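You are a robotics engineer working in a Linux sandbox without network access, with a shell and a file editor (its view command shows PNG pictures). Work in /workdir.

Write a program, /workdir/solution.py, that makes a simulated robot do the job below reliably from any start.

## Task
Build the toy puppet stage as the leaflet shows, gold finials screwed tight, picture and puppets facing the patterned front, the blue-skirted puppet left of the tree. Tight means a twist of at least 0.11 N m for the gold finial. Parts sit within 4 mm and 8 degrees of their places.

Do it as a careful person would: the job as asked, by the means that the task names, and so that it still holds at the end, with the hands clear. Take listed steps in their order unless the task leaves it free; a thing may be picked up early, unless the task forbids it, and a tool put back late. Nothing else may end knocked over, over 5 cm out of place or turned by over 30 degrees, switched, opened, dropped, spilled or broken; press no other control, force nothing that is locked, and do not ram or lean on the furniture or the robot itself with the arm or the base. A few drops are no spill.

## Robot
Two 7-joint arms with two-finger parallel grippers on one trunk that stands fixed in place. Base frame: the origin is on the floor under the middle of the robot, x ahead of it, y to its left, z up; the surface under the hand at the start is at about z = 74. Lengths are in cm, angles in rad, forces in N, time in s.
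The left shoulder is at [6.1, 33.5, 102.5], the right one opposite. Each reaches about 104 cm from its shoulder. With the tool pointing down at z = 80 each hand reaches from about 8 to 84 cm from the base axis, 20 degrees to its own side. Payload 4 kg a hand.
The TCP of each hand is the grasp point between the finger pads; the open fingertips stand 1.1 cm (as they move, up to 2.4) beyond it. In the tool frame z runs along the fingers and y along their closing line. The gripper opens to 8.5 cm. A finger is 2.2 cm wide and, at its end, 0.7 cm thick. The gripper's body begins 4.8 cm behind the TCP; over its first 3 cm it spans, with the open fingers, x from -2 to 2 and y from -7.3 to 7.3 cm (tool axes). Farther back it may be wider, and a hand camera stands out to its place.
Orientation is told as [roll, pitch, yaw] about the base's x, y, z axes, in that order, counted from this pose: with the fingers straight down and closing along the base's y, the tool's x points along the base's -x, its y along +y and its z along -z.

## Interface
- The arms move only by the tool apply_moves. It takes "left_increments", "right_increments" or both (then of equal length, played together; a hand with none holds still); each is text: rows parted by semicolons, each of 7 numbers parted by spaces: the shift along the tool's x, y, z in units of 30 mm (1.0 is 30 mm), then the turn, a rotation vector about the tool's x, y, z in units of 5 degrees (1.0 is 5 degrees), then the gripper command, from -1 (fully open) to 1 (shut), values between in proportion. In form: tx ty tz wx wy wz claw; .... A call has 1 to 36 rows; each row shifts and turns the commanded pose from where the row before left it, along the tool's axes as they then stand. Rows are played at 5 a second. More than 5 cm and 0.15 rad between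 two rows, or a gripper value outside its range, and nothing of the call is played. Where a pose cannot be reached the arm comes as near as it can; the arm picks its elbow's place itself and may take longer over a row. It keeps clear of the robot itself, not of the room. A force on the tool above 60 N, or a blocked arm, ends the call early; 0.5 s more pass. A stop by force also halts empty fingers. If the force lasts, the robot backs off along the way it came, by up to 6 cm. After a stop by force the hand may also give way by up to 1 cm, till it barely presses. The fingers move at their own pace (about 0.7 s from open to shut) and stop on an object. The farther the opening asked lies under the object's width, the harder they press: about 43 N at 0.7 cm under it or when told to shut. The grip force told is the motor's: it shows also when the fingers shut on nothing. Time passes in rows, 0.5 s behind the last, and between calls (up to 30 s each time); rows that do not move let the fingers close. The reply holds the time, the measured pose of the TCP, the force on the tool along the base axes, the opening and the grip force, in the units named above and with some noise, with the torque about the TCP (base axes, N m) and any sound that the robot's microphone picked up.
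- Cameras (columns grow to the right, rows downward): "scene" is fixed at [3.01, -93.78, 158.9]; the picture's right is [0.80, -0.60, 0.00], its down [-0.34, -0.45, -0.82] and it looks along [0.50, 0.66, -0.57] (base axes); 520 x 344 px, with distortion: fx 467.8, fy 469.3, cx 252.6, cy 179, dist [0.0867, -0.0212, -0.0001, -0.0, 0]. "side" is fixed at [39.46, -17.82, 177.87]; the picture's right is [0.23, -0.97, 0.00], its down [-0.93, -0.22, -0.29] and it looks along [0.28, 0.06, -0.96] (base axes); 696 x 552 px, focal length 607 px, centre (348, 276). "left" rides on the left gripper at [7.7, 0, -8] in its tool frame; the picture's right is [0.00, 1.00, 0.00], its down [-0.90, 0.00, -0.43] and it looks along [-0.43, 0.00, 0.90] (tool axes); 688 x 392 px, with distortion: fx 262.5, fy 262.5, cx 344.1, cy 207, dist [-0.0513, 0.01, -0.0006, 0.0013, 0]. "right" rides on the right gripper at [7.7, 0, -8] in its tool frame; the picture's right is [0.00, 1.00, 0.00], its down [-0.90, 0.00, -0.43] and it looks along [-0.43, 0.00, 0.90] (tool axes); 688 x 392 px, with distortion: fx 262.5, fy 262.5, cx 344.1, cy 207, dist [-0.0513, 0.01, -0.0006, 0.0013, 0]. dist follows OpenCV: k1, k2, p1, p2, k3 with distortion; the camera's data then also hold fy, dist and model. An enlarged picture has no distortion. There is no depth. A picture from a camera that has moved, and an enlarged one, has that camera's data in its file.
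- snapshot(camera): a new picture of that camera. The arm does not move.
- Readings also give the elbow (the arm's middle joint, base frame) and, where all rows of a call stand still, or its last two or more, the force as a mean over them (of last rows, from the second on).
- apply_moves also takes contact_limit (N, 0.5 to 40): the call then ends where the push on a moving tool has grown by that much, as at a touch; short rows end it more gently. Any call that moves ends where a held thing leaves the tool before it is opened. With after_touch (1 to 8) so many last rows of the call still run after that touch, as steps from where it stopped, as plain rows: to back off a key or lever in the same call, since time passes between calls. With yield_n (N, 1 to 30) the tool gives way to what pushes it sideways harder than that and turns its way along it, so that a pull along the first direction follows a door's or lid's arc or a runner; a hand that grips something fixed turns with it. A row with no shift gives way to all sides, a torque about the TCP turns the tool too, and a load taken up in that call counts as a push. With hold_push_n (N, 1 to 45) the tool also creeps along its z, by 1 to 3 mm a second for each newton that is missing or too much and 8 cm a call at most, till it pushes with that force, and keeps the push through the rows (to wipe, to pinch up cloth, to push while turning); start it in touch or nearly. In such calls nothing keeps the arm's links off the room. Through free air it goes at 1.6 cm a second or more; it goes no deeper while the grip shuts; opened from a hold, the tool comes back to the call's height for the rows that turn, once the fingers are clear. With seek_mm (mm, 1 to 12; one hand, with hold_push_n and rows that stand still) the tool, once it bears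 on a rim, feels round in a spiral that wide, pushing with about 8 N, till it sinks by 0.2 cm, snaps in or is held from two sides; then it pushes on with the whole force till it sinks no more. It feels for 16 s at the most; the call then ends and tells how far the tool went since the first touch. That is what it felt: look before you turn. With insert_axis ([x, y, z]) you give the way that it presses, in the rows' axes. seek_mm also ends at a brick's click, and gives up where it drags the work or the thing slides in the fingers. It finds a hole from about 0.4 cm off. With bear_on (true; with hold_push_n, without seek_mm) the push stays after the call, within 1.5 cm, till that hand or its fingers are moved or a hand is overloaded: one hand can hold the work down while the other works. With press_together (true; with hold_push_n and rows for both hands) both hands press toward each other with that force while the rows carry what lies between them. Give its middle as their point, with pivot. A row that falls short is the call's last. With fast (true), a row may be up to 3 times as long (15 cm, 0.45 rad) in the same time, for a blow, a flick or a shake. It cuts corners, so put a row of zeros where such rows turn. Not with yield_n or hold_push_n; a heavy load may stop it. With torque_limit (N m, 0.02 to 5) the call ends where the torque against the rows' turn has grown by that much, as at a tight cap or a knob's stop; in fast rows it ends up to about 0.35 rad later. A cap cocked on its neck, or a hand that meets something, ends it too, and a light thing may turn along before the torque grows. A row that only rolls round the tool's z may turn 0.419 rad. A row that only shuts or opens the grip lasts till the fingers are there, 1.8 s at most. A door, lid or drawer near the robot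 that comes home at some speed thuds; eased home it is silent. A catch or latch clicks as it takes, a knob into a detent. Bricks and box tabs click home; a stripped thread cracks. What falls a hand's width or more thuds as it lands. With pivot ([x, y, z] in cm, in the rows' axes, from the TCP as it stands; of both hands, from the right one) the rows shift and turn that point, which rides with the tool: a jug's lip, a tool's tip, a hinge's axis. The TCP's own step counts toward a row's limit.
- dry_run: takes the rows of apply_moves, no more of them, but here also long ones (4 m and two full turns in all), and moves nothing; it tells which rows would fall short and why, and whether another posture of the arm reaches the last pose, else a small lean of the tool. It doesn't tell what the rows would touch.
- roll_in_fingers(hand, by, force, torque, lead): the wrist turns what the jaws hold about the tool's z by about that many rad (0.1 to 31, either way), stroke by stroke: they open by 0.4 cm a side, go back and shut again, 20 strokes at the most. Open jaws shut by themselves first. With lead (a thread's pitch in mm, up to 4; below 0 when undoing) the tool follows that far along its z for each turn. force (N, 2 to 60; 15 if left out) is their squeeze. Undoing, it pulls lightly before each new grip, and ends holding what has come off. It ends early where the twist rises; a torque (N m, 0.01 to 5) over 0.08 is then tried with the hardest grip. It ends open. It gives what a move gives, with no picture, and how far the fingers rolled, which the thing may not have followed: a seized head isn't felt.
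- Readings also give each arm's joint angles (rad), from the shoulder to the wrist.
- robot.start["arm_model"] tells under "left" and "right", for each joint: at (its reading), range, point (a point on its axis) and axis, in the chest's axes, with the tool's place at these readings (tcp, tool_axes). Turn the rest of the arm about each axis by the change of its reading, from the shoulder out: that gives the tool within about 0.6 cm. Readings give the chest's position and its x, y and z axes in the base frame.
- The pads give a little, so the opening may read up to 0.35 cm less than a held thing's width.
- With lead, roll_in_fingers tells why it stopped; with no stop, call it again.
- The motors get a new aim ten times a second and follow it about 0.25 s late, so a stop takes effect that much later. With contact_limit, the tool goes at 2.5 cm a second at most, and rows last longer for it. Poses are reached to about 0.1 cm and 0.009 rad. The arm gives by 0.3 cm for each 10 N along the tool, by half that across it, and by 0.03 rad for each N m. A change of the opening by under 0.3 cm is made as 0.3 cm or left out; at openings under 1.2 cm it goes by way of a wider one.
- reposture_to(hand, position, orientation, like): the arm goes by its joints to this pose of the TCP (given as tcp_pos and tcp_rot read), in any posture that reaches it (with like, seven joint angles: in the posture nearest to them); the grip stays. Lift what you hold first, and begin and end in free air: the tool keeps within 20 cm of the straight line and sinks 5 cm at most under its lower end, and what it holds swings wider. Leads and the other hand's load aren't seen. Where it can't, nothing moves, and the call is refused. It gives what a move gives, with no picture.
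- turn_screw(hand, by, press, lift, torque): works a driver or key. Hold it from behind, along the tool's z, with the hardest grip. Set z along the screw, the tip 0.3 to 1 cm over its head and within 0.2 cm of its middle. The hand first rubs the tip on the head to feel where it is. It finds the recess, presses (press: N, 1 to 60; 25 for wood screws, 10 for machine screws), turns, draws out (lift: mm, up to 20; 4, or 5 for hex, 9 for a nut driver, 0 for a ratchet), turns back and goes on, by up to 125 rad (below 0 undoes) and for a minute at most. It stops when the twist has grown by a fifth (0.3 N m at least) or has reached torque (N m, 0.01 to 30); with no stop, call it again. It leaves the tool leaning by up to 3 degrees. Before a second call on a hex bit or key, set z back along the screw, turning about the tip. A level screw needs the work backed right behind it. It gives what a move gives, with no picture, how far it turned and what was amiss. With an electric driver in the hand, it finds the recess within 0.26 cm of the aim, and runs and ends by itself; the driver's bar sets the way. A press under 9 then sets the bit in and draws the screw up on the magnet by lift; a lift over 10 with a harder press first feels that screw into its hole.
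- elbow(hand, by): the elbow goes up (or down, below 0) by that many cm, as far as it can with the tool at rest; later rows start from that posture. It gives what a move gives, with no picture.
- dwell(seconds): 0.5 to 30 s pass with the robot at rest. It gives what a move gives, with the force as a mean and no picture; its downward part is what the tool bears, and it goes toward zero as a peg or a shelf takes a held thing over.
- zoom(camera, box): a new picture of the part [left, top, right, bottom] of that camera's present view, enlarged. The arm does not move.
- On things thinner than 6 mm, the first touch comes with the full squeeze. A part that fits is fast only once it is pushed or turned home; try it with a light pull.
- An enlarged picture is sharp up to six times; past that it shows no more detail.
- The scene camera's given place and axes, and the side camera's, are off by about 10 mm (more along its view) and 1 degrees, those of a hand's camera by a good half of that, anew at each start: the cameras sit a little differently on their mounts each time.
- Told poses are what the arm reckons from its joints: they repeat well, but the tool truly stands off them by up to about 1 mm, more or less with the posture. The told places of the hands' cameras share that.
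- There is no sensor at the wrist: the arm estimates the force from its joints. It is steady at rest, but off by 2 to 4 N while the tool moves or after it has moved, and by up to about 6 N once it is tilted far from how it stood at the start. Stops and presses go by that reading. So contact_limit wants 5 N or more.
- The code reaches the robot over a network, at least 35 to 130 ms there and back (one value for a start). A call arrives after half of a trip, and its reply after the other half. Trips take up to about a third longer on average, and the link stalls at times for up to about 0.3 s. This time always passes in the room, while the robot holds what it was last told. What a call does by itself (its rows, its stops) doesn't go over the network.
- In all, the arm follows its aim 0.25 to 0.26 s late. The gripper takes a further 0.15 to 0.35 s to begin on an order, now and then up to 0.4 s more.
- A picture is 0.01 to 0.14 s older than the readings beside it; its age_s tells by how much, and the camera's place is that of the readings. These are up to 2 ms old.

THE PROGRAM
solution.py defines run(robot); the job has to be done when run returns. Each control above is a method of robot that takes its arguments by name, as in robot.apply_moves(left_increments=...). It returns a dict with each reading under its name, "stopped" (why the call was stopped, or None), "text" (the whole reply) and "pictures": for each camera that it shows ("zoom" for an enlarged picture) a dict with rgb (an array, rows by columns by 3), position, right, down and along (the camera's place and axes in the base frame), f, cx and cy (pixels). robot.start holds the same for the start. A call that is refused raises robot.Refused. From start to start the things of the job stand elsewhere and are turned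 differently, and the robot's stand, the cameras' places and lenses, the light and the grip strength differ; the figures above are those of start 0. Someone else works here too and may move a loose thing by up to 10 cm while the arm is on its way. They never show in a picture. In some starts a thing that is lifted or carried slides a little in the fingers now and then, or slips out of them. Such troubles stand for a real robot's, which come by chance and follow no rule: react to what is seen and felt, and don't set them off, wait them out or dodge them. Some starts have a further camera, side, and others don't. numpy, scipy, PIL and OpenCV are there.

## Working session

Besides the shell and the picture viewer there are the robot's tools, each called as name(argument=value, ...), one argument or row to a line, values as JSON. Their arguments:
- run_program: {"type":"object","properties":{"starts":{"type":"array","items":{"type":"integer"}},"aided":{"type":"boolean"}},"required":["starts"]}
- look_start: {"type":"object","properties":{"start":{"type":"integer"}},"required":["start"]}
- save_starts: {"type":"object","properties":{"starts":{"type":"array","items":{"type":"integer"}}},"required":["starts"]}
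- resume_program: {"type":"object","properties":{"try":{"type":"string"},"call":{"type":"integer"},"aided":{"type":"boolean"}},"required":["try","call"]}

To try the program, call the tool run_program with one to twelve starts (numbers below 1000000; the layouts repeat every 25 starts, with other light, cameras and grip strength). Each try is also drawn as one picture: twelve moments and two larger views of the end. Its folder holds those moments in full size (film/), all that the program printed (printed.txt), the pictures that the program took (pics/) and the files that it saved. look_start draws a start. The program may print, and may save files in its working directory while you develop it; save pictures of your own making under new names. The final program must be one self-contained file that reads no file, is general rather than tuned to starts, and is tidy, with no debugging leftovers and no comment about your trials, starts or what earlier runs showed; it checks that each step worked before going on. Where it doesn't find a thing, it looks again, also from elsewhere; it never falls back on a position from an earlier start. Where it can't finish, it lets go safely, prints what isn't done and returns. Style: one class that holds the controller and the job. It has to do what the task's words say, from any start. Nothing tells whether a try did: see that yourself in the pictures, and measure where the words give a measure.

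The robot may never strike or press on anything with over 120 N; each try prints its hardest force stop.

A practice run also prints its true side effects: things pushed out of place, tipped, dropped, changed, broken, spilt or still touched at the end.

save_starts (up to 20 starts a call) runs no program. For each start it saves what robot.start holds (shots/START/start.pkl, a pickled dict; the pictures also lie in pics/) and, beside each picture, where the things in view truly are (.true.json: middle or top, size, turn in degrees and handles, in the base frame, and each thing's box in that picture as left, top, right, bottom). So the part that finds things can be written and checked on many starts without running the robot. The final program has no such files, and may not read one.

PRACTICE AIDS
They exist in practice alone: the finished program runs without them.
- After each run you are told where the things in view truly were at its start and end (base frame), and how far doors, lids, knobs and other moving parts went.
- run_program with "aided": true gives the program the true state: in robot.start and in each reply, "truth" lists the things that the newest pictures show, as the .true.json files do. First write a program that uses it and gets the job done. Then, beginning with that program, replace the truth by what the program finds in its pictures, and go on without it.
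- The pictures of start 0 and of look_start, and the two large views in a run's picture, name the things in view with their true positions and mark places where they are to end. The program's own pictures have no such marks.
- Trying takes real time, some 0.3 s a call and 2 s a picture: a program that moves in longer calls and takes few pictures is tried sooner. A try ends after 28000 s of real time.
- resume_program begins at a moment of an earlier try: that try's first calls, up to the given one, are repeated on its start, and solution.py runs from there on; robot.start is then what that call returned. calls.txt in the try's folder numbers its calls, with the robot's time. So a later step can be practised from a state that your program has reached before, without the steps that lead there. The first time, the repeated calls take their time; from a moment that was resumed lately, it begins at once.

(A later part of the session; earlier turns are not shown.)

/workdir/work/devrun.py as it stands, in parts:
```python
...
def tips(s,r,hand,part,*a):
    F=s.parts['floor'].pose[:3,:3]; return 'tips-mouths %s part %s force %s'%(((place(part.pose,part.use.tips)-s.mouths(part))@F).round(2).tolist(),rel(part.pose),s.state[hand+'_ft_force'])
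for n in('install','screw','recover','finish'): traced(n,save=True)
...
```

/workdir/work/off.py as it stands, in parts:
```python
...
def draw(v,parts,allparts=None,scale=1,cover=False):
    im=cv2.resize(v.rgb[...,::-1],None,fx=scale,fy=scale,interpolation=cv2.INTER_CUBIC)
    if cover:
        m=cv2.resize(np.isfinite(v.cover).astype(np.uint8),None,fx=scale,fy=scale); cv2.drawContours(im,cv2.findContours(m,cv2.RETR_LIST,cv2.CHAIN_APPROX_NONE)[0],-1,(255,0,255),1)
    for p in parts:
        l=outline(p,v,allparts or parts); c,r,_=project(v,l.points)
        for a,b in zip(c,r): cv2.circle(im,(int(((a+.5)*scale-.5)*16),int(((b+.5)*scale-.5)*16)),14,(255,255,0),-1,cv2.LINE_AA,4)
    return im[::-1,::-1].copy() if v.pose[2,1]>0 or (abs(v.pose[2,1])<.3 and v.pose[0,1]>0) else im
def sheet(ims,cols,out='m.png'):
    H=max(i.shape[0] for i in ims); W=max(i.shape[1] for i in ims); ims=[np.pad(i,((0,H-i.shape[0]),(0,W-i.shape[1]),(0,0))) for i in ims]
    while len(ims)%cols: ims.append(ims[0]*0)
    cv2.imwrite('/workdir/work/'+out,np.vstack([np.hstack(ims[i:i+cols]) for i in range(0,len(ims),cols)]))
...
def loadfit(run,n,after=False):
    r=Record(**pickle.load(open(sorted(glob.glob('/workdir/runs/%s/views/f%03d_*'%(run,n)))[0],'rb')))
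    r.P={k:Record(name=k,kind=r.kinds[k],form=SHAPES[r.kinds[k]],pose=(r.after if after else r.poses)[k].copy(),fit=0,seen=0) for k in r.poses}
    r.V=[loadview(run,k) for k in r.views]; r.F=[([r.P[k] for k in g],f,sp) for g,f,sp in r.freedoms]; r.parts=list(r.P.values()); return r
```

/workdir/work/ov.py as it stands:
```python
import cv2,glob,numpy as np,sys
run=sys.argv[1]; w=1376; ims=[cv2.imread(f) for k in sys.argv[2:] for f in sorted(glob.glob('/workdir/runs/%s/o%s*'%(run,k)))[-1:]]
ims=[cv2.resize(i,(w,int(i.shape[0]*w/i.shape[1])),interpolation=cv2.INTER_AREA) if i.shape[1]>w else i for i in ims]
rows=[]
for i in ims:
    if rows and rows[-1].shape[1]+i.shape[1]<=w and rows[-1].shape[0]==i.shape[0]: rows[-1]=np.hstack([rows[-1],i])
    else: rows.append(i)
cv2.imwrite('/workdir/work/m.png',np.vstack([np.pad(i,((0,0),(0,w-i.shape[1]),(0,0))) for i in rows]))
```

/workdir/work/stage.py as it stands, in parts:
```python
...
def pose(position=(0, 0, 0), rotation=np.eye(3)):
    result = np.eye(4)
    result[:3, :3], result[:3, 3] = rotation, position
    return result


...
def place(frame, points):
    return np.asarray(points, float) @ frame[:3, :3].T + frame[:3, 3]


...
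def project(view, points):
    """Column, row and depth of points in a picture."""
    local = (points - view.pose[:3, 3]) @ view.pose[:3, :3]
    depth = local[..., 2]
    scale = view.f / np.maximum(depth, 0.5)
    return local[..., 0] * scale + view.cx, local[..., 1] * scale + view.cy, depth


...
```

View /workdir/work/m.png

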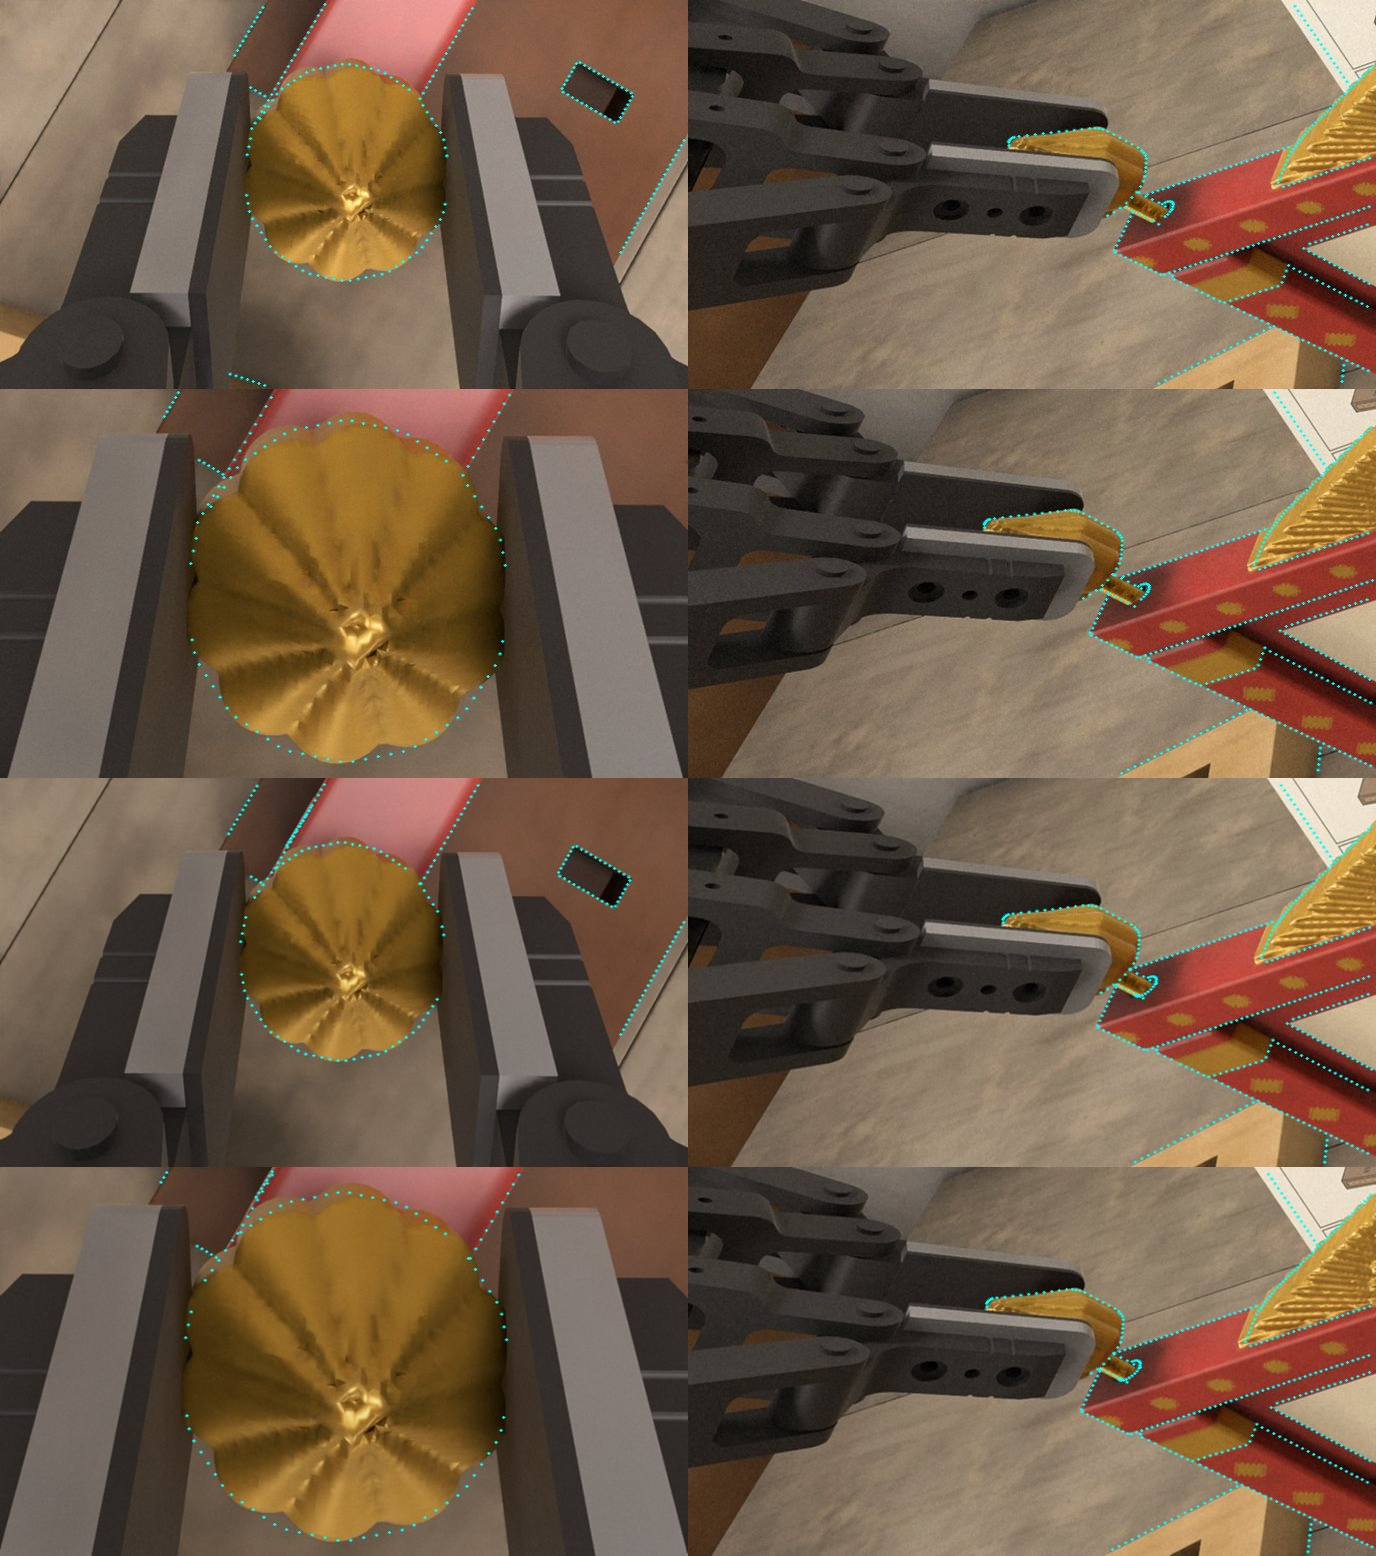

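```bash
cd /workdir && show(){ awk -v a=$2 -v b=$3 '$1>=a && $1<=b' runs/$1/log.txt | grep -E "${4:-measure (left|right) |>|watch|enter|lower|TROUBLE}" | grep -v "fit/\|trial/" | sed 's/  */ /g; s/apply_moves stopped in//; s/tips-mouths//; s/ part \[[^]]*\]//' | cut -c1-170; }; show 026_start1 141 398; echo; show 026_start9 137 330
```

```text
152 190.6 set_jaws right 0.00 -> 0.48 [0.2, -0.2, -0.2]
158 204.9 watch left az 165 el 14 d 29
162 207.4 watch left az -180 el 14 d 29
166 208.8 watch left az 180 el 14 d 29
169 208.8 measure right backdrop  [[-3.39, -0.38, 1.11], [-3.37, -0.35, 1.23]] [-0.3 0.1 0. ] force [2.0, 0.8, 0.1]
169 208.8 enter right backdrop
178 217.9 watch left az -180 el 42 d 29
182 220.4 watch left az -180 el 14 d 29
186 221.8 watch left az -180 el 14 d 29
189 221.8 measure right backdrop  [[-0.02, -0.0, 0.44], [-0.03, 0.13, 1.34]] [-2.2 0. 0.1] force [1.0, -0.7, -0.8]
198 229.0 measure right backdrop  [[0.05, 0.02, -0.55], [0.14, 0.14, 0.33]] [-2.2 -0.1 0.2] force [1.2, -0.1, 0.0]
205 233.6 watch left az -180 el 42 d 30
209 236.2 watch left az -180 el 14 d 29
213 237.5 watch left az 180 el 14 d 29
216 237.5 measure right backdrop  [[-0.07, -0.1, -0.44], [-0.01, 0.04, 0.47]] [-2.3 0.2 0.1] force [0.8, 0.2, -1.2]
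226 245.3 measure right backdrop  [[-0.0, -0.67, -1.67], [0.14, -0.13, 0.11]] [-4.4 -0. 0.2] force [1.0, 0.6, 1.6]
234 251.2 watch left az -165 el 14 d 29
238 253.7 watch left az 180 el 43 d 29
241 253.7 measure right backdrop  [[-0.02, -0.61, -0.62], [-0.21, -0.33, 0.47]] [-2.7 0. -0.6] force [0.4, 0.6, -1.7]
252 262.4 measure right backdrop  [[0.14, -0.71, -1.79], [0.07, -0.19, 0.0]] [-4.5 0.1 -0.4] force [1.1, -0.5, 1.9]
260 268.9 watch left az 180 el 14 d 29
264 270.3 watch left az 179 el 14 d 29
268 271.6 watch left az 180 el 14 d 29
271 271.6 measure right backdrop  [[0.0, -0.63, -0.53], [-0.04, -0.35, 0.55]] [-2.7 0.2 -0.3] force [1.2, 0.2, -1.3]
280 279.0 measure right backdrop  [[0.05, -0.68, -1.81], [0.1, -0.1, 0.07]] [-4.7 0.1 -0.2] force [1.1, 0.3, 0.4]
288 285.4 watch left az 180 el 42 d 29
292 288.1 watch left az 180 el 14 d 29
296 289.5 watch left az 179 el 14 d 29
299 289.5 measure right backdrop  [[-0.07, -0.55, -0.54], [-0.06, -0.35, 0.44]] [-2.5 0.3 -0.2] force [0.5, 0.8, -1.2]
306 295.0 measure right backdrop  [[-0.02, -0.61, -1.8], [0.06, -0.09, 0.01]] [-4.5 -0. -0.3] force [0.6, 0.8, 1.6]
314 301.4 watch left az 180 el 42 d 29
318 304.3 watch left az 179 el 14 d 29
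322 305.7 watch left az 180 el 14 d 29
325 305.7 measure right backdrop  [[-0.1, -0.48, -0.51], [-0.13, -0.34, 0.49]] [-2.4 0.4 -0.2] force [2.1, 0.3, -1.3]
335 314.2 measure right backdrop  [[-0.06, -0.56, -1.75], [0.13, 0.02, 0.05]] [-4.5 0.3 0.1] force [0.6, 0.5, 1.8]
343 320.6 watch left az -165 el 14 d 29
347 323.1 watch left az 179 el 43 d 29
350 323.1 measure right backdrop  [[0.01, -0.55, -0.49], [-0.21, -0.33, 0.47]] [-2.4 -0. -0.6] force [0.9, 1.1, -1.8]
357 328.0 measure right backdrop  [[0.24, -0.79, -1.88], [0.07, -0.18, 0.04]] [-4.8 -0.2 -0.6] force [1.1, 0.9, 1.3]
365 334.3 watch left az -165 el 14 d 29
369 335.7 watch left az -165 el 14 d 29
372 335.7 measure right backdrop  [[0.04, -0.57, -0.41], [-0.18, -0.3, 0.53]] [-2.3 0.2 -0.5] force [2.3, -0.5, -1.7]
380 341.8 measure right backdrop  [[0.06, -0.17, -1.4], [0.11, 0.02, -0.48]] [-2.3 0. -0.5] force [0.5, 0.6, -1.1]
380 341.8 lower right backdrop
391 356.8 measure right backdrop  [[-0.05, -0.09, -15.02], [0.11, 0.09, -15.03]] [-0.1 0. -0.2] force [-1.1, -0.9, 3.3]
392 359.0 set_jaws right 1.90 -> 1.88 [1.1, 0.0, 0.5]

147 185.9 set_jaws right 0.00 -> 0.47 [-0.5, 1.2, -1.9]
152 202.1 watch left az 166 el 13 d 31
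156 208.6 watch left az 180 el 15 d 30
160 211.2 watch left az 164 el 15 d 30
163 211.2 measure right backdrop  [[-3.1, -0.02, 1.3], [-3.23, 0.16, 0.35]] [ 2.3 -0.1 -0.5] force [1.1, 0.8, -2.1]
163 211.2 enter right backdrop
171 221.4 watch left az -179 el 15 d 31
175 222.9 watch left az -180 el 15 d 31
179 224.4 watch left az -180 el 15 d 30
182 224.4 measure right backdrop  [[-0.48, -0.1, 0.27], [-0.46, 0.19, 1.15]] [-2.1 -0.2 -0.5] force [-3.6, 0.9, -1.7]
194 235.0 measure right backdrop  [[0.28, 0.13, 0.12], [0.15, 0.92, -0.52]] [ 1.6 -1. -0.7] force [-0.8, 2.3, 2.3]
201 243.3 watch left az 149 el 28 d 30
205 247.4 watch left az -179 el 30 d 31
209 248.8 watch left az -179 el 30 d 31
212 248.8 measure right backdrop  [[-0.06, 0.29, 0.23], [-0.11, 0.84, -0.03]] [ 0.7 -1. -0.1] force [0.5, 0.9, -4.2]
223 261.2 measure right backdrop  [[-0.08, 0.25, 0.14], [-0.19, 1.13, -0.87]] [ 2.5 -1.7 -0.7] force [-1.0, 0.1, 2.7]
230 268.8 watch left az 149 el 29 d 30
234 273.1 watch left az -180 el 15 d 30
238 274.5 watch left az -180 el 15 d 30
241 274.5 measure right backdrop  [[-0.23, 0.3, 0.25], [-0.36, 0.97, -0.44]] [ 1.7 -1.6 -0.4] force [0.5, 1.4, -1.0]
253 288.1 measure right backdrop  [[0.13, 0.3, 0.18], [-0.02, 1.42, -1.41]] [ 3.9 -2.7 -0.8] force [-0.2, 0.0, 0.7]
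262 300.8 watch left az 149 el 14 d 30
266 306.1 watch left az -180 el 15 d 31
270 307.6 watch left az -180 el 15 d 30
273 307.6 measure right backdrop  [[-1.26, 0.67, 0.27], [-1.49, 0.85, -0.04]] [ 0.7 -2.5 -0.5] force [-1.4, 0.1, -2.7]
283 322.1 >  row 6 (right hand): touch [] ('right', [0.5, 0.0, -1.1])
287 322.1 measure right backdrop  [[-0.9, -0.04, 0.15], [-0.36, 0.1, 0.05]] [ 0.2 -3.5 -0.3] force [0.5, 0.0, -1.1]
296 332.1 watch left az 149 el 14 d 30
300 336.4 watch left az -180 el 15 d 31
304 337.9 watch left az -180 el 15 d 31
307 337.9 measure right backdrop  [[-1.39, -0.39, 0.46], [-1.68, -0.18, 0.67]] [-0.5 -2.5 -0.8] force [0.3, -2.4, -3.2]
321 352.2 measure right backdrop  [[-0.12, -0.37, -0.76], [-0.47, 0.31, 0.0]] [-1.9 -3.8 -1. ] force [0.8, 0.5, -2.5]
328 360.0 watch left az 149 el 29 d 31
```

```bash
cd /workdir && python work/ov.py 026_start1 216; awk '$1>=189 && $1<=241' runs/026_start1/log.txt | grep "fit/" | sed 's/  */ /g' | cut -c1-170
```

```text
189 221.8 fit/measure backdrop: fit 0.86 seen 782 moved [ 0.01 -0.01 -0.02] [0. 0. 0.1] err [ 0.1 -0.07 -0.02] yaw -0 tilt 2/2
189 221.8 fit/measure floor: fit 0.85 seen 169 moved [-0. 0.04 -0.02] [-0.1 0.1 -0.1] err [ 0.08 -0.04 -0.1 ] yaw -0 tilt 0/0
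189 221.8 fit/measure right post: fit 0.77 seen 300 moved [-0.02 -0. 0.02] [ 0.4 -0.1 -3.9] err [ 0.05 -0.08 -0.01] yaw -4 tilt 0/0
189 221.8 fit/measure left post: fit 0.77 seen 308 moved [ 0.02 0.04 -0.06] [-0.1 -0. 1.4] err [ 0.11 0.05 -0.1 ] yaw 1 tilt 0/0
198 229.0 fit/measure backdrop: fit 0.86 seen 237 moved [ 0.02 -0.01 -0.03] [ 0. -0.2 -0. ] err [ 0.11 -0.04 -0.02] yaw -0 tilt 2/2
198 229.0 fit/measure floor: fit 0.85 seen 96 moved [-0.05 -0.02 -0. ] [-0. -0. -0.1] err [ 0.03 -0.06 -0.1 ] yaw -0 tilt 0/0
198 229.0 fit/measure right post: fit 0.78 seen 85 moved [-0.12 0.02 0. ] [-0.2 -0.3 -1.9] err [-0.08 -0.06 -0.01] yaw -6 tilt 0/0
198 229.0 fit/measure left post: fit 0.79 seen 95 moved [-0.03 0. -0. ] [-0.2 0.1 -0.7] err [ 0.08 -0.05 -0.2 ] yaw 1 tilt 0/0
216 237.5 fit/measure backdrop: fit 0.86 seen 783 moved [0. 0.01 0.04] [ 0.1 0.3 -0. ] err [ 0.16 -0.04 -0.02] yaw -0 tilt 2/2
216 237.5 fit/measure floor: fit 0.86 seen 183 moved [ 0.06 0.01 -0.04] [-0.1 0.1 0.1] err [ 0.1 -0.04 -0.13] yaw -0 tilt 0/0
216 237.5 fit/measure right post: fit 0.77 seen 305 moved [ 0.04 0. -0.01] [ 0.3 -0.4 -3.6] err [ 0.01 -0.06 -0.05] yaw -4 tilt 0/0
216 237.5 fit/measure left post: fit 0.79 seen 320 moved [ 0.03 0.06 -0.07] [-0.2 0.1 1.3] err [ 0.12 0.06 -0.11] yaw 1 tilt 0/0
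226 245.3 fit/measure backdrop: fit 0.86 seen 225 moved [-0.02 -0.17 0.07] [-1.8 0.1 0.1] err [ 0.16 -0.04 -0.02] yaw -0 tilt 5/5
226 245.3 fit/measure floor: fit 0.86 seen 96 moved [-0.04 -0.03 0. ] [-0. -0. -0.1] err [ 0.05 -0.08 -0.12] yaw -0 tilt 0/0
226 245.3 fit/measure right post: fit 0.74 seen 88 moved [-0.15 -0.23 0.01] [ 1.3 -0.5 0.3] err [-0.04 0.01 -0.14] yaw -3 tilt 2/2
226 245.3 fit/measure left post: fit 0.77 seen 103 moved [-0.07 -0.04 -0.01] [-0. -0.2 -0.8] err [ 0.15 0.02 -0.22] yaw 0 tilt 0/0
241 253.7 fit/measure backdrop: fit 0.84 seen 583 moved [-0.03 0.06 0.02] [ 0.1 0.2 -0.2] err [ 0.17 -0.06 0.01] yaw 0 tilt 3/3
241 253.7 fit/measure floor: fit 0.87 seen 242 moved [ 0.04 0.01 -0.02] [-0.2 0. 0. ] err [ 0.1 -0.06 -0.11] yaw -0 tilt 0/0
241 253.7 fit/measure right post: fit 0.75 seen 215 moved [-0. -0.07 0.03] [ 0.6 -0.4 -1.3] err [-0.01 -0.05 -0.11] yaw -2 tilt 1/1
241 253.7 fit/measure left post: fit 0.79 seen 303 moved [ 0.03 0.06 -0.06] [-0.3 0. 1.2] err [ 0.14 0.05 -0.1 ] yaw 1 tilt 0/0
```

View /workdir/work/m.png

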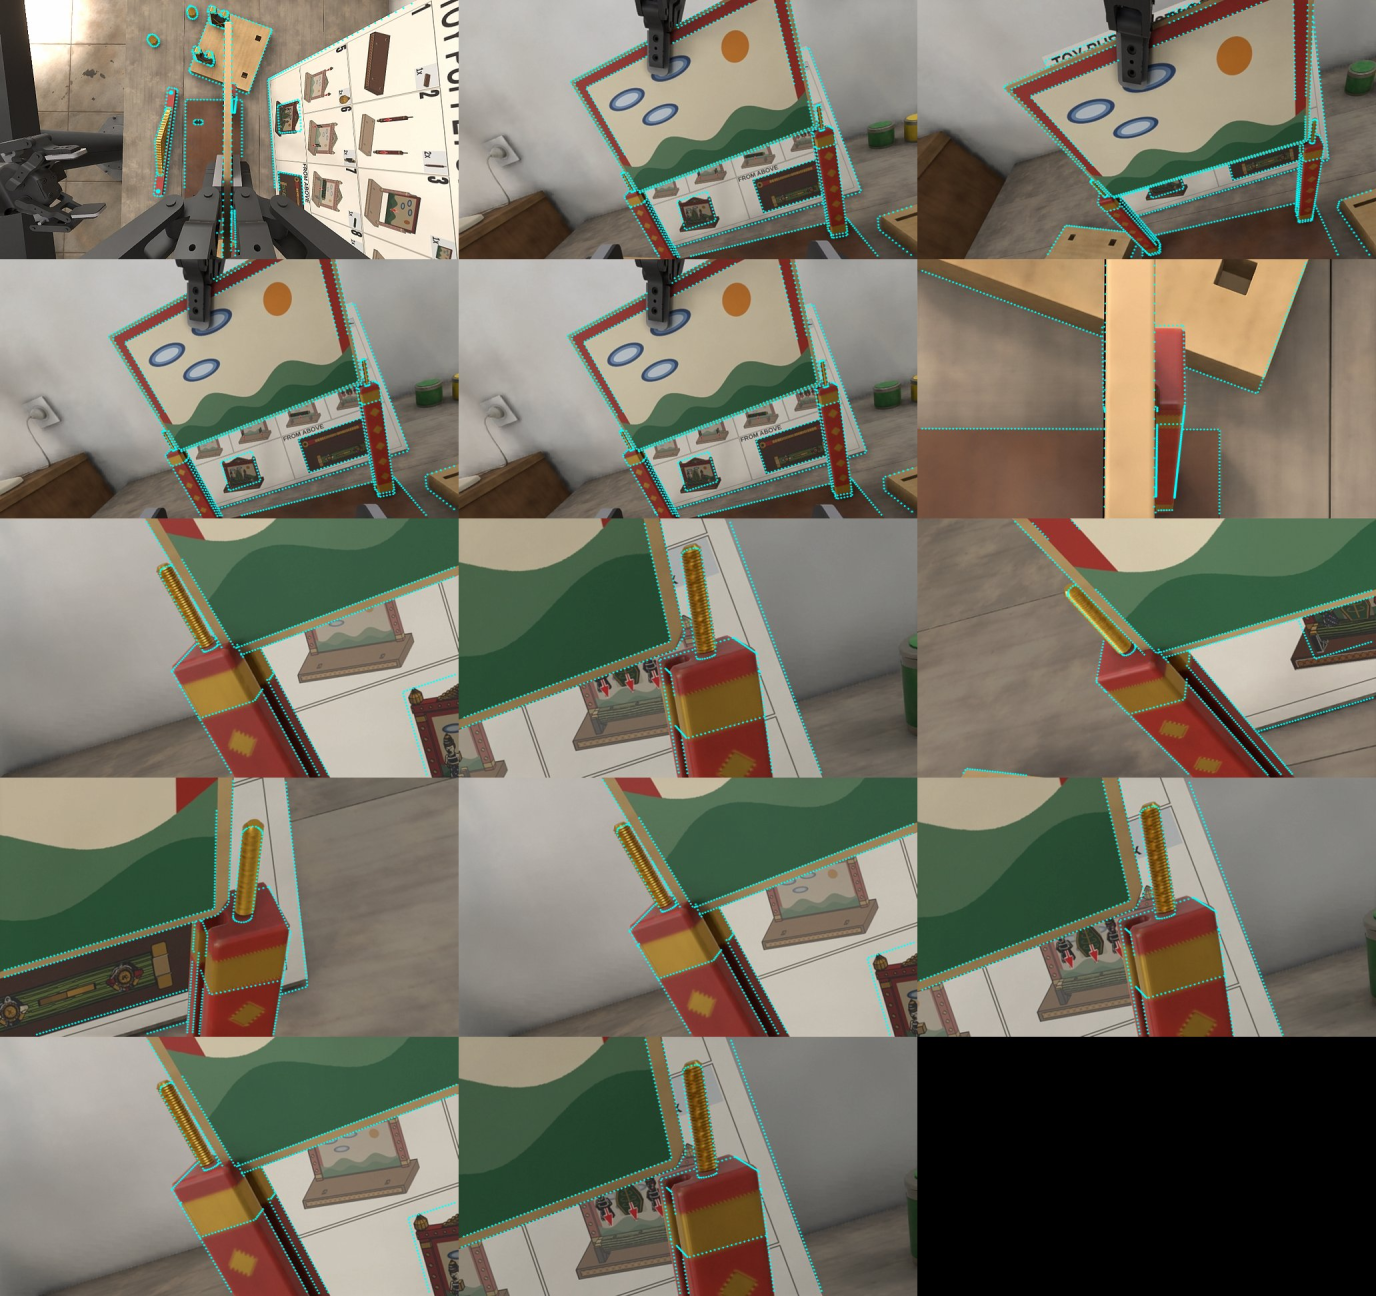

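```bash
cd /workdir/work && cat > t.py <<'EOF'
from off import *
r=loadfit('026_start1',216,True)
print(r.views)
ims=[]
for k in (7,9):
    v=r.V[k]; im=draw(v,[r.P['right post'],r.P['backdrop']],r.parts,scale=3)
    c,rr,_=project(v,place(r.P['right post'].pose,[0,0,14.6])); 
    if v.pose[2,1]>0 or (abs(v.pose[2,1])<.3 and v.pose[0,1]>0): c=688-c; rr=392-rr
    c=int(c*3);rr=int(rr*3); ims.append(im[max(rr-450,0):rr+400,max(c-340,0):c+340])
sheet(ims,2)
EOF
python t.py
```

```text
[200, 204, 208, 212, 216, 201, 202, 203, 206, 207, 210, 211, 214, 215]
```

View /workdir/work/m.png

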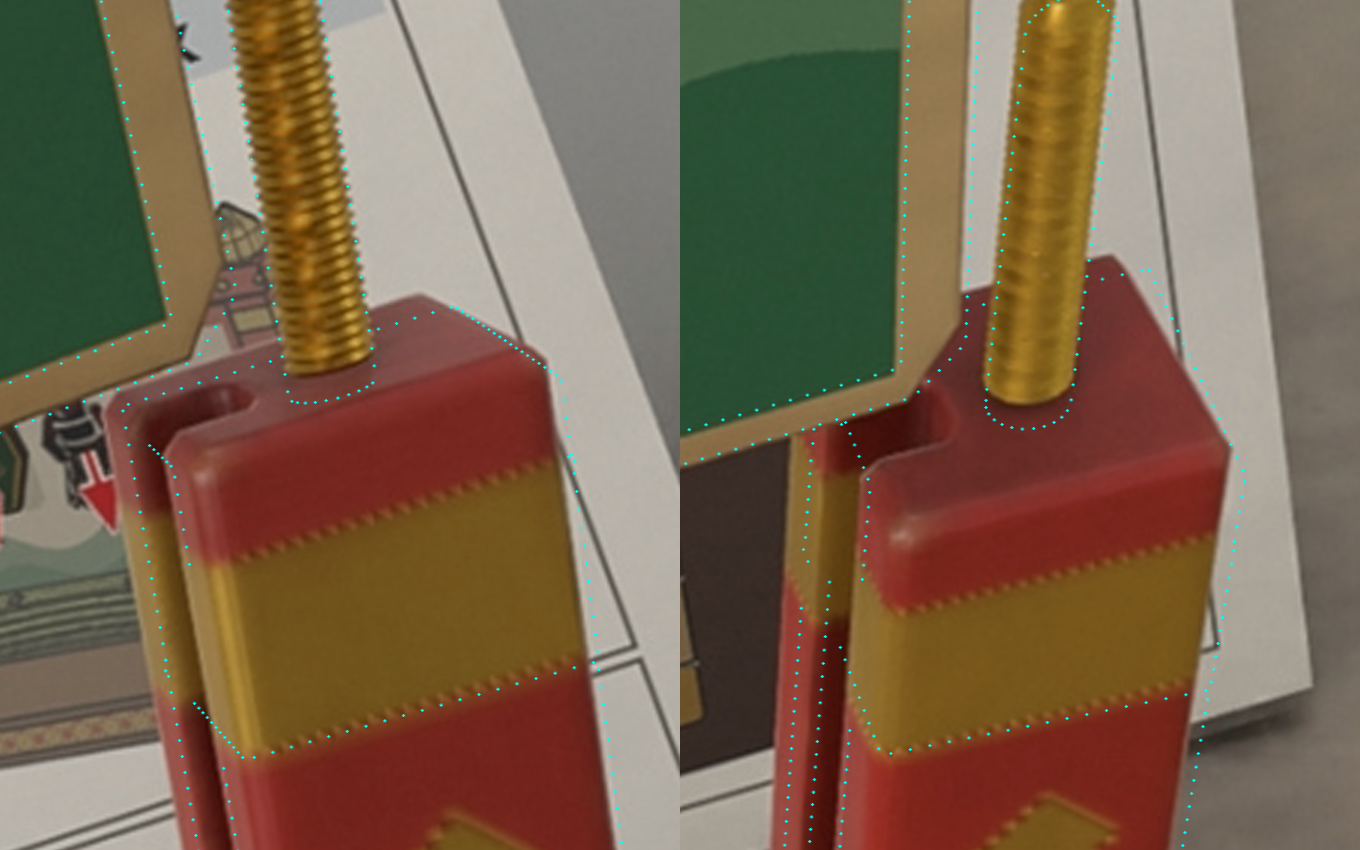

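```bash
cd /workdir; wc -l work/src/*.py; cat work/src/a_geometry.py work/src/b_kit.py
```

```text
  194 work/src/a_geometry.py
  117 work/src/b_kit.py
  333 work/src/c_seeing.py
  179 work/src/d_arm.py
  112 work/src/e_plan.py
  860 work/src/f_job.py
 1795 total
"""Builds the toy puppet stage in the order of its leaflet.

Every part is modelled as a few coloured convex pieces. A colour template finds a part in the
hand cameras' pictures and a fit of its outline measures it. While one hand holds a part over
its place, the other looks at both from two sides, so that only their offset has to be right.

Lengths are in cm. Poses are 4 x 4 matrices. A part's x points to its back, y to the left, z up.
"""
import itertools
from types import SimpleNamespace as Record

import cv2
import numpy as np
from numpy.linalg import inv, norm
from scipy.spatial import ConvexHull
from scipy.spatial.transform import Rotation

HANDS = ("left", "right")
OTHER = {"left": "right", "right": "left"}
X, Y, Z = np.eye(3)
TOOL_DOWN = np.diag([-1.0, 1.0, -1.0])
TABLE_Z = 74.0


# ---------------------------------------------------------------------------------- poses

def turn(vector):
    return cv2.Rodrigues(np.asarray(vector, float))[0]


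def turn_of(matrix):
    sine = (matrix[[2, 0, 1], [1, 2, 0]] - matrix[[1, 2, 0], [2, 0, 1]]) / 2
    cosine = (np.trace(matrix[:3, :3]) - 1) / 2
    if cosine < -0.99:
        return Rotation.from_matrix(matrix[:3, :3]).as_rotvec()
    return unit(sine) * np.arctan2(norm(sine), cosine)


def unit(vectors):
    return vectors / (norm(vectors, axis=-1, keepdims=True) + 1e-12)


def pose(position=(0, 0, 0), rotation=np.eye(3)):
    result = np.eye(4)
    result[:3, :3], result[:3, 3] = rotation, position
    return result


def shifted(frame, offset):
    return pose(offset) @ frame


def place(frame, points):
    return np.asarray(points, float) @ frame[:3, :3].T + frame[:3, 3]


def about(point, vector):
    """The motion that turns by a rotation vector about a point."""
    rotation = turn(vector)
    return pose(point - rotation @ point, rotation)


def between(first, second, share):
    step = turn_of(first[:3, :3].T @ second[:3, :3])
    return pose(first[:3, 3] + share * (second[:3, 3] - first[:3, 3]),
                first[:3, :3] @ turn(share * step))


def apart(first, second):
    """The distance and the angle between poses."""
    cosine = (np.sum(first[..., :3, :3] * second[..., :3, :3], axis=(-1, -2)) - 1) / 2
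    return norm(first[..., :3, 3] - second[..., :3, 3], axis=-1), np.arccos(np.clip(cosine, -1, 1))


def line(first, second, step=1.5, twist=0.07):
    """Poses on the straight way from one pose to another, without the first."""
    length, angle = apart(first, second)
    count = int(max(length / step, angle / twist)) + 1
    return [between(first, second, (k + 1) / count) for k in range(count)]


def heading(frame):
    return np.arctan2(frame[1, 0] - frame[0, 1], frame[0, 0] + frame[1, 1])


def upright(frame):
    return pose(frame[:3, 3], turn(heading(frame) * Z))


def spaced(reach, step):
    count = int(round(reach / step))
    return np.arange(-count, count + 1) * step


def grid(*axes):
    return np.stack(np.meshgrid(*axes, indexing="ij"), -1).reshape(-1, len(axes)).astype(float)


# --------------------------------------------------------------------------------- shapes

def block(x, y, z):
    """Corners of a box; a single number is a half width."""
    return grid(*[(-side, side) if np.isscalar(side) else side for side in (x, y, z)])


def lathe(profile, squash=1.0, shift=(0, 0, 0), count=16):
    """A body of revolution about z from (radius, height) pairs."""
    angles = np.arange(count) * 2 * np.pi / count
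    ring = np.c_[squash * np.cos(angles), np.sin(angles), 0 * angles] * (1 + 3.3 / count ** 2)
    return np.vstack([radius * ring + height * Z for radius, height in profile]) + shift


def plate(x, outline):
    """A prism along x from the (y, z) outline of its left half."""
    return np.array([(depth, side * y, z) for depth in x for y, z in outline for side in (1, -1)])


def limb(start, end, radius):
    ring = lathe([(radius, 0)], count=8)
    return np.vstack([ring + start, ring + end])


def piece(colour, points, role="solid", rounding=(0, 0, 0)):
    """A convex piece: a "solid", the mouth of a "hole" in that colour, or a "vague" pattern."""
    return Record(colour=colour, points=points, role=role, rounding=rounding)


def shape(pieces, grain, **traits):
    """Gathers the faces and edges of a part's pieces. grain is the size of its details."""
    faces, starts, edges = [], [], []
    for index, item in enumerate(pieces):
        hull = ConvexHull(item.points)
        _, distinct = np.unique(hull.equations.round(5) + 0.0, axis=0, return_index=True)
        starts.append(len(faces))
        faces.extend(hull.equations[distinct])
        for one, neighbours in enumerate(hull.neighbors):
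            for corner, two in enumerate(neighbours):
                if one < two and norm(hull.equations[one] - hull.equations[two]) > 1e-5:
                    ends = item.points[np.delete(hull.simplices[one], corner)]
                    edges.append(np.r_[ends.ravel(), hull.equations[[one, two]].ravel(), index])
    edges = np.array(edges)
    corners = np.vstack([item.points for item in pieces])
    low, high = corners.min(0), corners.max(0)
    skin = np.vstack([np.linspace(edge[:3], edge[3:6], int(norm(edge[:3] - edge[3:6]) / 1.2) + 2)
                      for edge in edges])
    return Record(
        skin=skin[np.unique((skin / 0.7).round(), axis=0, return_index=True)[1]],
        faces=np.array(faces), starts=np.array(starts), ends=edges[:, :6].reshape(-1, 2, 3),
        sides=edges[:, 6:14].reshape(-1, 2, 4), owner=edges[:, 14].astype(int),
        colour=np.array([list(COLOURS).index(item.colour) for item in pieces]),
        hole=np.array([item.role == "hole" for item in pieces]),
        vague=np.array([item.role == "vague" for item in pieces]),
        rounding=np.array([item.rounding for item in pieces]),
        low=np.array([item.points.min(0) for item in pieces]),
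        high=np.array([item.points.max(0) for item in pieces]),
        corners=corners[ConvexHull(corners).vertices], middle=(low + high) / 2,
        radius=norm(high - low) / 2, grain=grain, **traits)


def cast(form, origin, rays):
    """How far unit rays go before they meet a shape, and which piece they meet."""
    slope = rays @ form.faces[:, :3].T + 1e-12
    reach = -(form.faces[:, :3] @ origin + form.faces[:, 3]) / slope
    enter = np.maximum.reduceat(np.where(slope < 0, reach, -np.inf), form.starts, axis=1)
    leave = np.minimum.reduceat(np.where(slope > 0, reach, np.inf), form.starts, axis=1)
    enter[(enter > leave) | (enter < 0)] = np.inf
    return enter.min(1), enter.argmin(1)


def distance(form, points):
    """A close lower bound of the points' distances from a shape."""
    heights = points @ form.faces[:, :3].T + form.faces[:, 3]
    by_faces = np.maximum.reduceat(heights, form.starts, axis=1)
    outside = np.maximum(form.low - points[:, None], points[:, None] - form.high)
    by_boxes = norm(np.maximum(outside, 0), axis=2)
    return np.where(by_faces > 0, np.maximum(by_faces, by_boxes), by_faces).min(1)


# log(red / green), log(green / blue) and log(brightness) against the table: means, spreads
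COLOURS = {
    "red": ((0.75, 0.08, -0.45), (0.22, 0.18, 0.6)),
    "gold": ((0.17, 0.67, -0.2), (0.08, 0.22, 0.6)),
    "wood": ((0.12, 0.25, -0.05), (0.055, 0.09, 0.65)),
    "brown": ((0.235, 0.13, -0.45), (0.065, 0.08, 0.55)),
    "umber": ((0.3, 0.33, -0.9), (0.1, 0.15, 0.55)),
    "black": ((0.05, 0.05, -1.2), (0.1, 0.16, 0.35)),
    "green": ((-0.33, 0.28, -0.65), (0.14, 0.13, 0.55)),
    "lime": ((-0.18, 0.37, 0.15), (0.06, 0.14, 0.55)),
    "cream": ((0.0, 0.05, 0.35), (0.04, 0.06, 0.28)),
    "blue": ((-0.14, -0.28, -0.4), (0.09, 0.12, 0.5)),
    "paper": ((-0.06, -0.08, 0.65), (0.06, 0.09, 0.19)),
    "ink": ((0.15, 0.03, -0.65), (0.09, 0.1, 0.35)),
}
TONE, SPREAD = np.array(list(COLOURS.values()), np.float32).transpose(1, 0, 2)
# ------------------------------------------------------------------------------------ kit

FILM = 0.004
ROUND, ROUND_SIDES = (0.1, 0.1, 0.1), (0.1, 0.1, 0)
SIDES = (1, -1)
POST_AT = (4.2, 12.5)
TRESTLE_AT = (-3.8, 9.2)
FIGURE_STEP = 5.75
BOARD_HEIGHT = {"floor": 2.4, "post holder": 2.2, "figure holder": 2.2}


def floor_shape():
    sockets = [block(a, b, (0, 2 * FILM)) + (at[0], side * at[1], 0) for side in SIDES
               for at, a, b in ((POST_AT, 0.65, 0.65), (TRESTLE_AT, 1.05, 0.55))]
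    return shape([piece("umber", block(7, 14.8, (-2.4, 0))),
                  piece("brown", block(7, 14.8, (0, FILM)))]
                 + [piece("brown", mouth, "hole") for mouth in sockets], 1.2, turns=24)


def holder_shape(depth, width):
    return shape([piece("wood", block(depth / 2, width / 2, (-2.2, 0)))], 1.2, turns=24)


def leaflet_shape():
    lean = pose(0.6 * Z, turn(np.radians(29) * Y))
    prints = [block((-FILM, 0), y, z) for y, z in (((-17.3, -2.9), (1.55, 8.35)),
                                                   ((6.7, 13.5), (2.8, 9)))]
    return shape([piece("paper", place(lean, block((0, 0.3), 21, (0, 29.8))))]
                 + [piece("ink", place(lean, patch)) for patch in prints], 1.5, turns=36)


def post_shape():
    bands = [piece("gold", block(1 + FILM, 1 + FILM, z), rounding=ROUND_SIDES)
             for z in ((0.55, 1.75), (13.25, 14.45))]
    return shape([piece("red", block(1, 1, (0, 15)), rounding=ROUND),
                  piece("wood", block(0.6, 0.6, (-1.7, 0))),
                  piece("gold", lathe([(0.24, 15), (0.24, 17.7), (0.16, 17.8)], count=12)),
                  piece("red", block(0.32, (1, 1 + 2 * FILM), (0.1, 14.9)), "hole"), *bands],
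                 0.4, turns=12)


def backdrop_shape():
    board = plate((-0.25, 0.25), [(11.75, 0), (12.05, 0.3), (12.05, 14.8)])
    paints = [("red", 11.67, (4, 14.55), "solid"), ("cream", 10.7, (4, 13.6), "solid"),
              ("green", 11.67, (0.27, 4), "solid"), ("green", 11.8, (3.4, 5.3), "vague")]
    return shape([piece("wood", board)]
                 + [piece(colour, block((-0.25 - (k + 1) * FILM, -0.25), y, z), role)
                    for k, (colour, y, z, role) in enumerate(paints)], 0.6, turns=48)


def gable_shape():
    crest = plate((-0.65, 0.65), [(8.6, 1.6), (7.4, 2.25), (0.2, 5.4)])
    holes = [piece("red", lathe([(0.33, 1.6), (0.33, 1.6 + FILM)], shift=(0, side * POST_AT[1], 0),
                                count=12), "hole") for side in SIDES]
    return shape([piece("red", block(1, 13.7, (0, 1.6)), rounding=ROUND), piece("gold", crest),
                  *holes], 0.6, turns=48)


def finial_shape():
    body = lathe([(0.92, 0), (1.245, 0.33), (1.245, 1.44), (0.1, 2.9)])
    return shape([piece("gold", body)], 0.3, turns=8)


def trestle_shape():
    horns = [block(sorted((side * 0.95, side * 2.2)), 0.7, (0, 4.2)) for side in SIDES]
    caps = [block(sorted((side * (0.95 - FILM), side * (2.2 + FILM))), 0.7 + FILM,
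                  (3.9, 4.2 + FILM)) for side in SIDES]
    return shape([piece("black", block(2.2, 0.7, (0, 2.4)), rounding=ROUND),
                  piece("wood", block(1, 0.5, (-1.7, 0)))]
                 + [piece("black", horn, rounding=ROUND) for horn in horns]
                 + [piece("gold", cap, rounding=ROUND) for cap in caps], 0.35, turns=16)


def trunk_shape():
    angles = np.linspace(-1, 1, 9) * np.arcsin(1.4 / 1.65)
    body = np.array([(side * 1.65 * np.cos(a), y, 1.65 * np.sin(a))
                     for side in SIDES for a in angles for y in (-8.45, 8.45)])
    ends = [piece("wood", block(0.9, sorted((side * 8.45, side * 9.9)), 0.9), rounding=[0.06] * 3)
            for side in SIDES]
    holes = [piece("lime", lathe([(0.34, 1.4), (0.34, 1.4 + FILM)], shift=k * FIGURE_STEP * Y,
                                 count=12), "hole") for k in (-1, 0, 1)]
    return shape([piece("lime", body), *ends, *holes], 0.6, turns=36)


def pin():
    return piece("gold", lathe([(0.18, -1.77), (0.3, -1.6), (0.3, 0)], count=12))


def puppet_shape(skirt, skin):
    arms = []
    for side in SIDES:
        elbow = (0, side * 1.52, 3.25)
        arms += [piece(skin, limb((0, side * 1.1, 4.6), elbow, 0.28)),
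                 piece("gold", limb(elbow, (-0.9, side * 0.75, 2.75), 0.22))]
    return shape([piece(skirt, lathe([(1.38, 0), (0.86, 2.85)], count=12)),
                  piece("gold", lathe([(0.83, 2.85), (0.83, 3.25)], count=12)),
                  piece("black", lathe([(0.8, 3.25), (1, 4.4), (0.55, 4.9)], 0.78, count=12)),
                  piece(skin, lathe([(0.5, 4.9), (0.85, 6.1), (0.88, 6.9)], 1.1, count=12)),
                  piece("gold", lathe([(0.92, 6.9), (0.85, 7.7), (0.2, 8.8)], count=12)),
                  pin(), *arms], 0.35, turns=12)


def tree_shape():
    rim = [(1.7, 0), (2.8, 2.7), (2.6, 4.2), (0.85, 8.0), (0.02, 9.4)]
    leaf = [(1.47, 0.25), (2.42, 2.8), (2.27, 4.1), (0.6, 7.9), (0.02, 8.9)]
    return shape([piece("gold", plate((-0.3, 0.3), rim)),
                  piece("green", plate((-0.3 - FILM, 0.3 + FILM), leaf)), pin()], 0.4, turns=16)


SHAPES = {
    "floor": floor_shape(), "post holder": holder_shape(16, 17),
    "figure holder": holder_shape(15.5, 26), "leaflet": leaflet_shape(),
    "post": post_shape(), "backdrop": backdrop_shape(),
    "gable": gable_shape(), "finial": finial_shape(), "trestle": trestle_shape(),
    "trunk": trunk_shape(), "tree": tree_shape(), "blue puppet": puppet_shape("blue", "cream"),
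    "red puppet": puppet_shape("brown", "red"),
}
```

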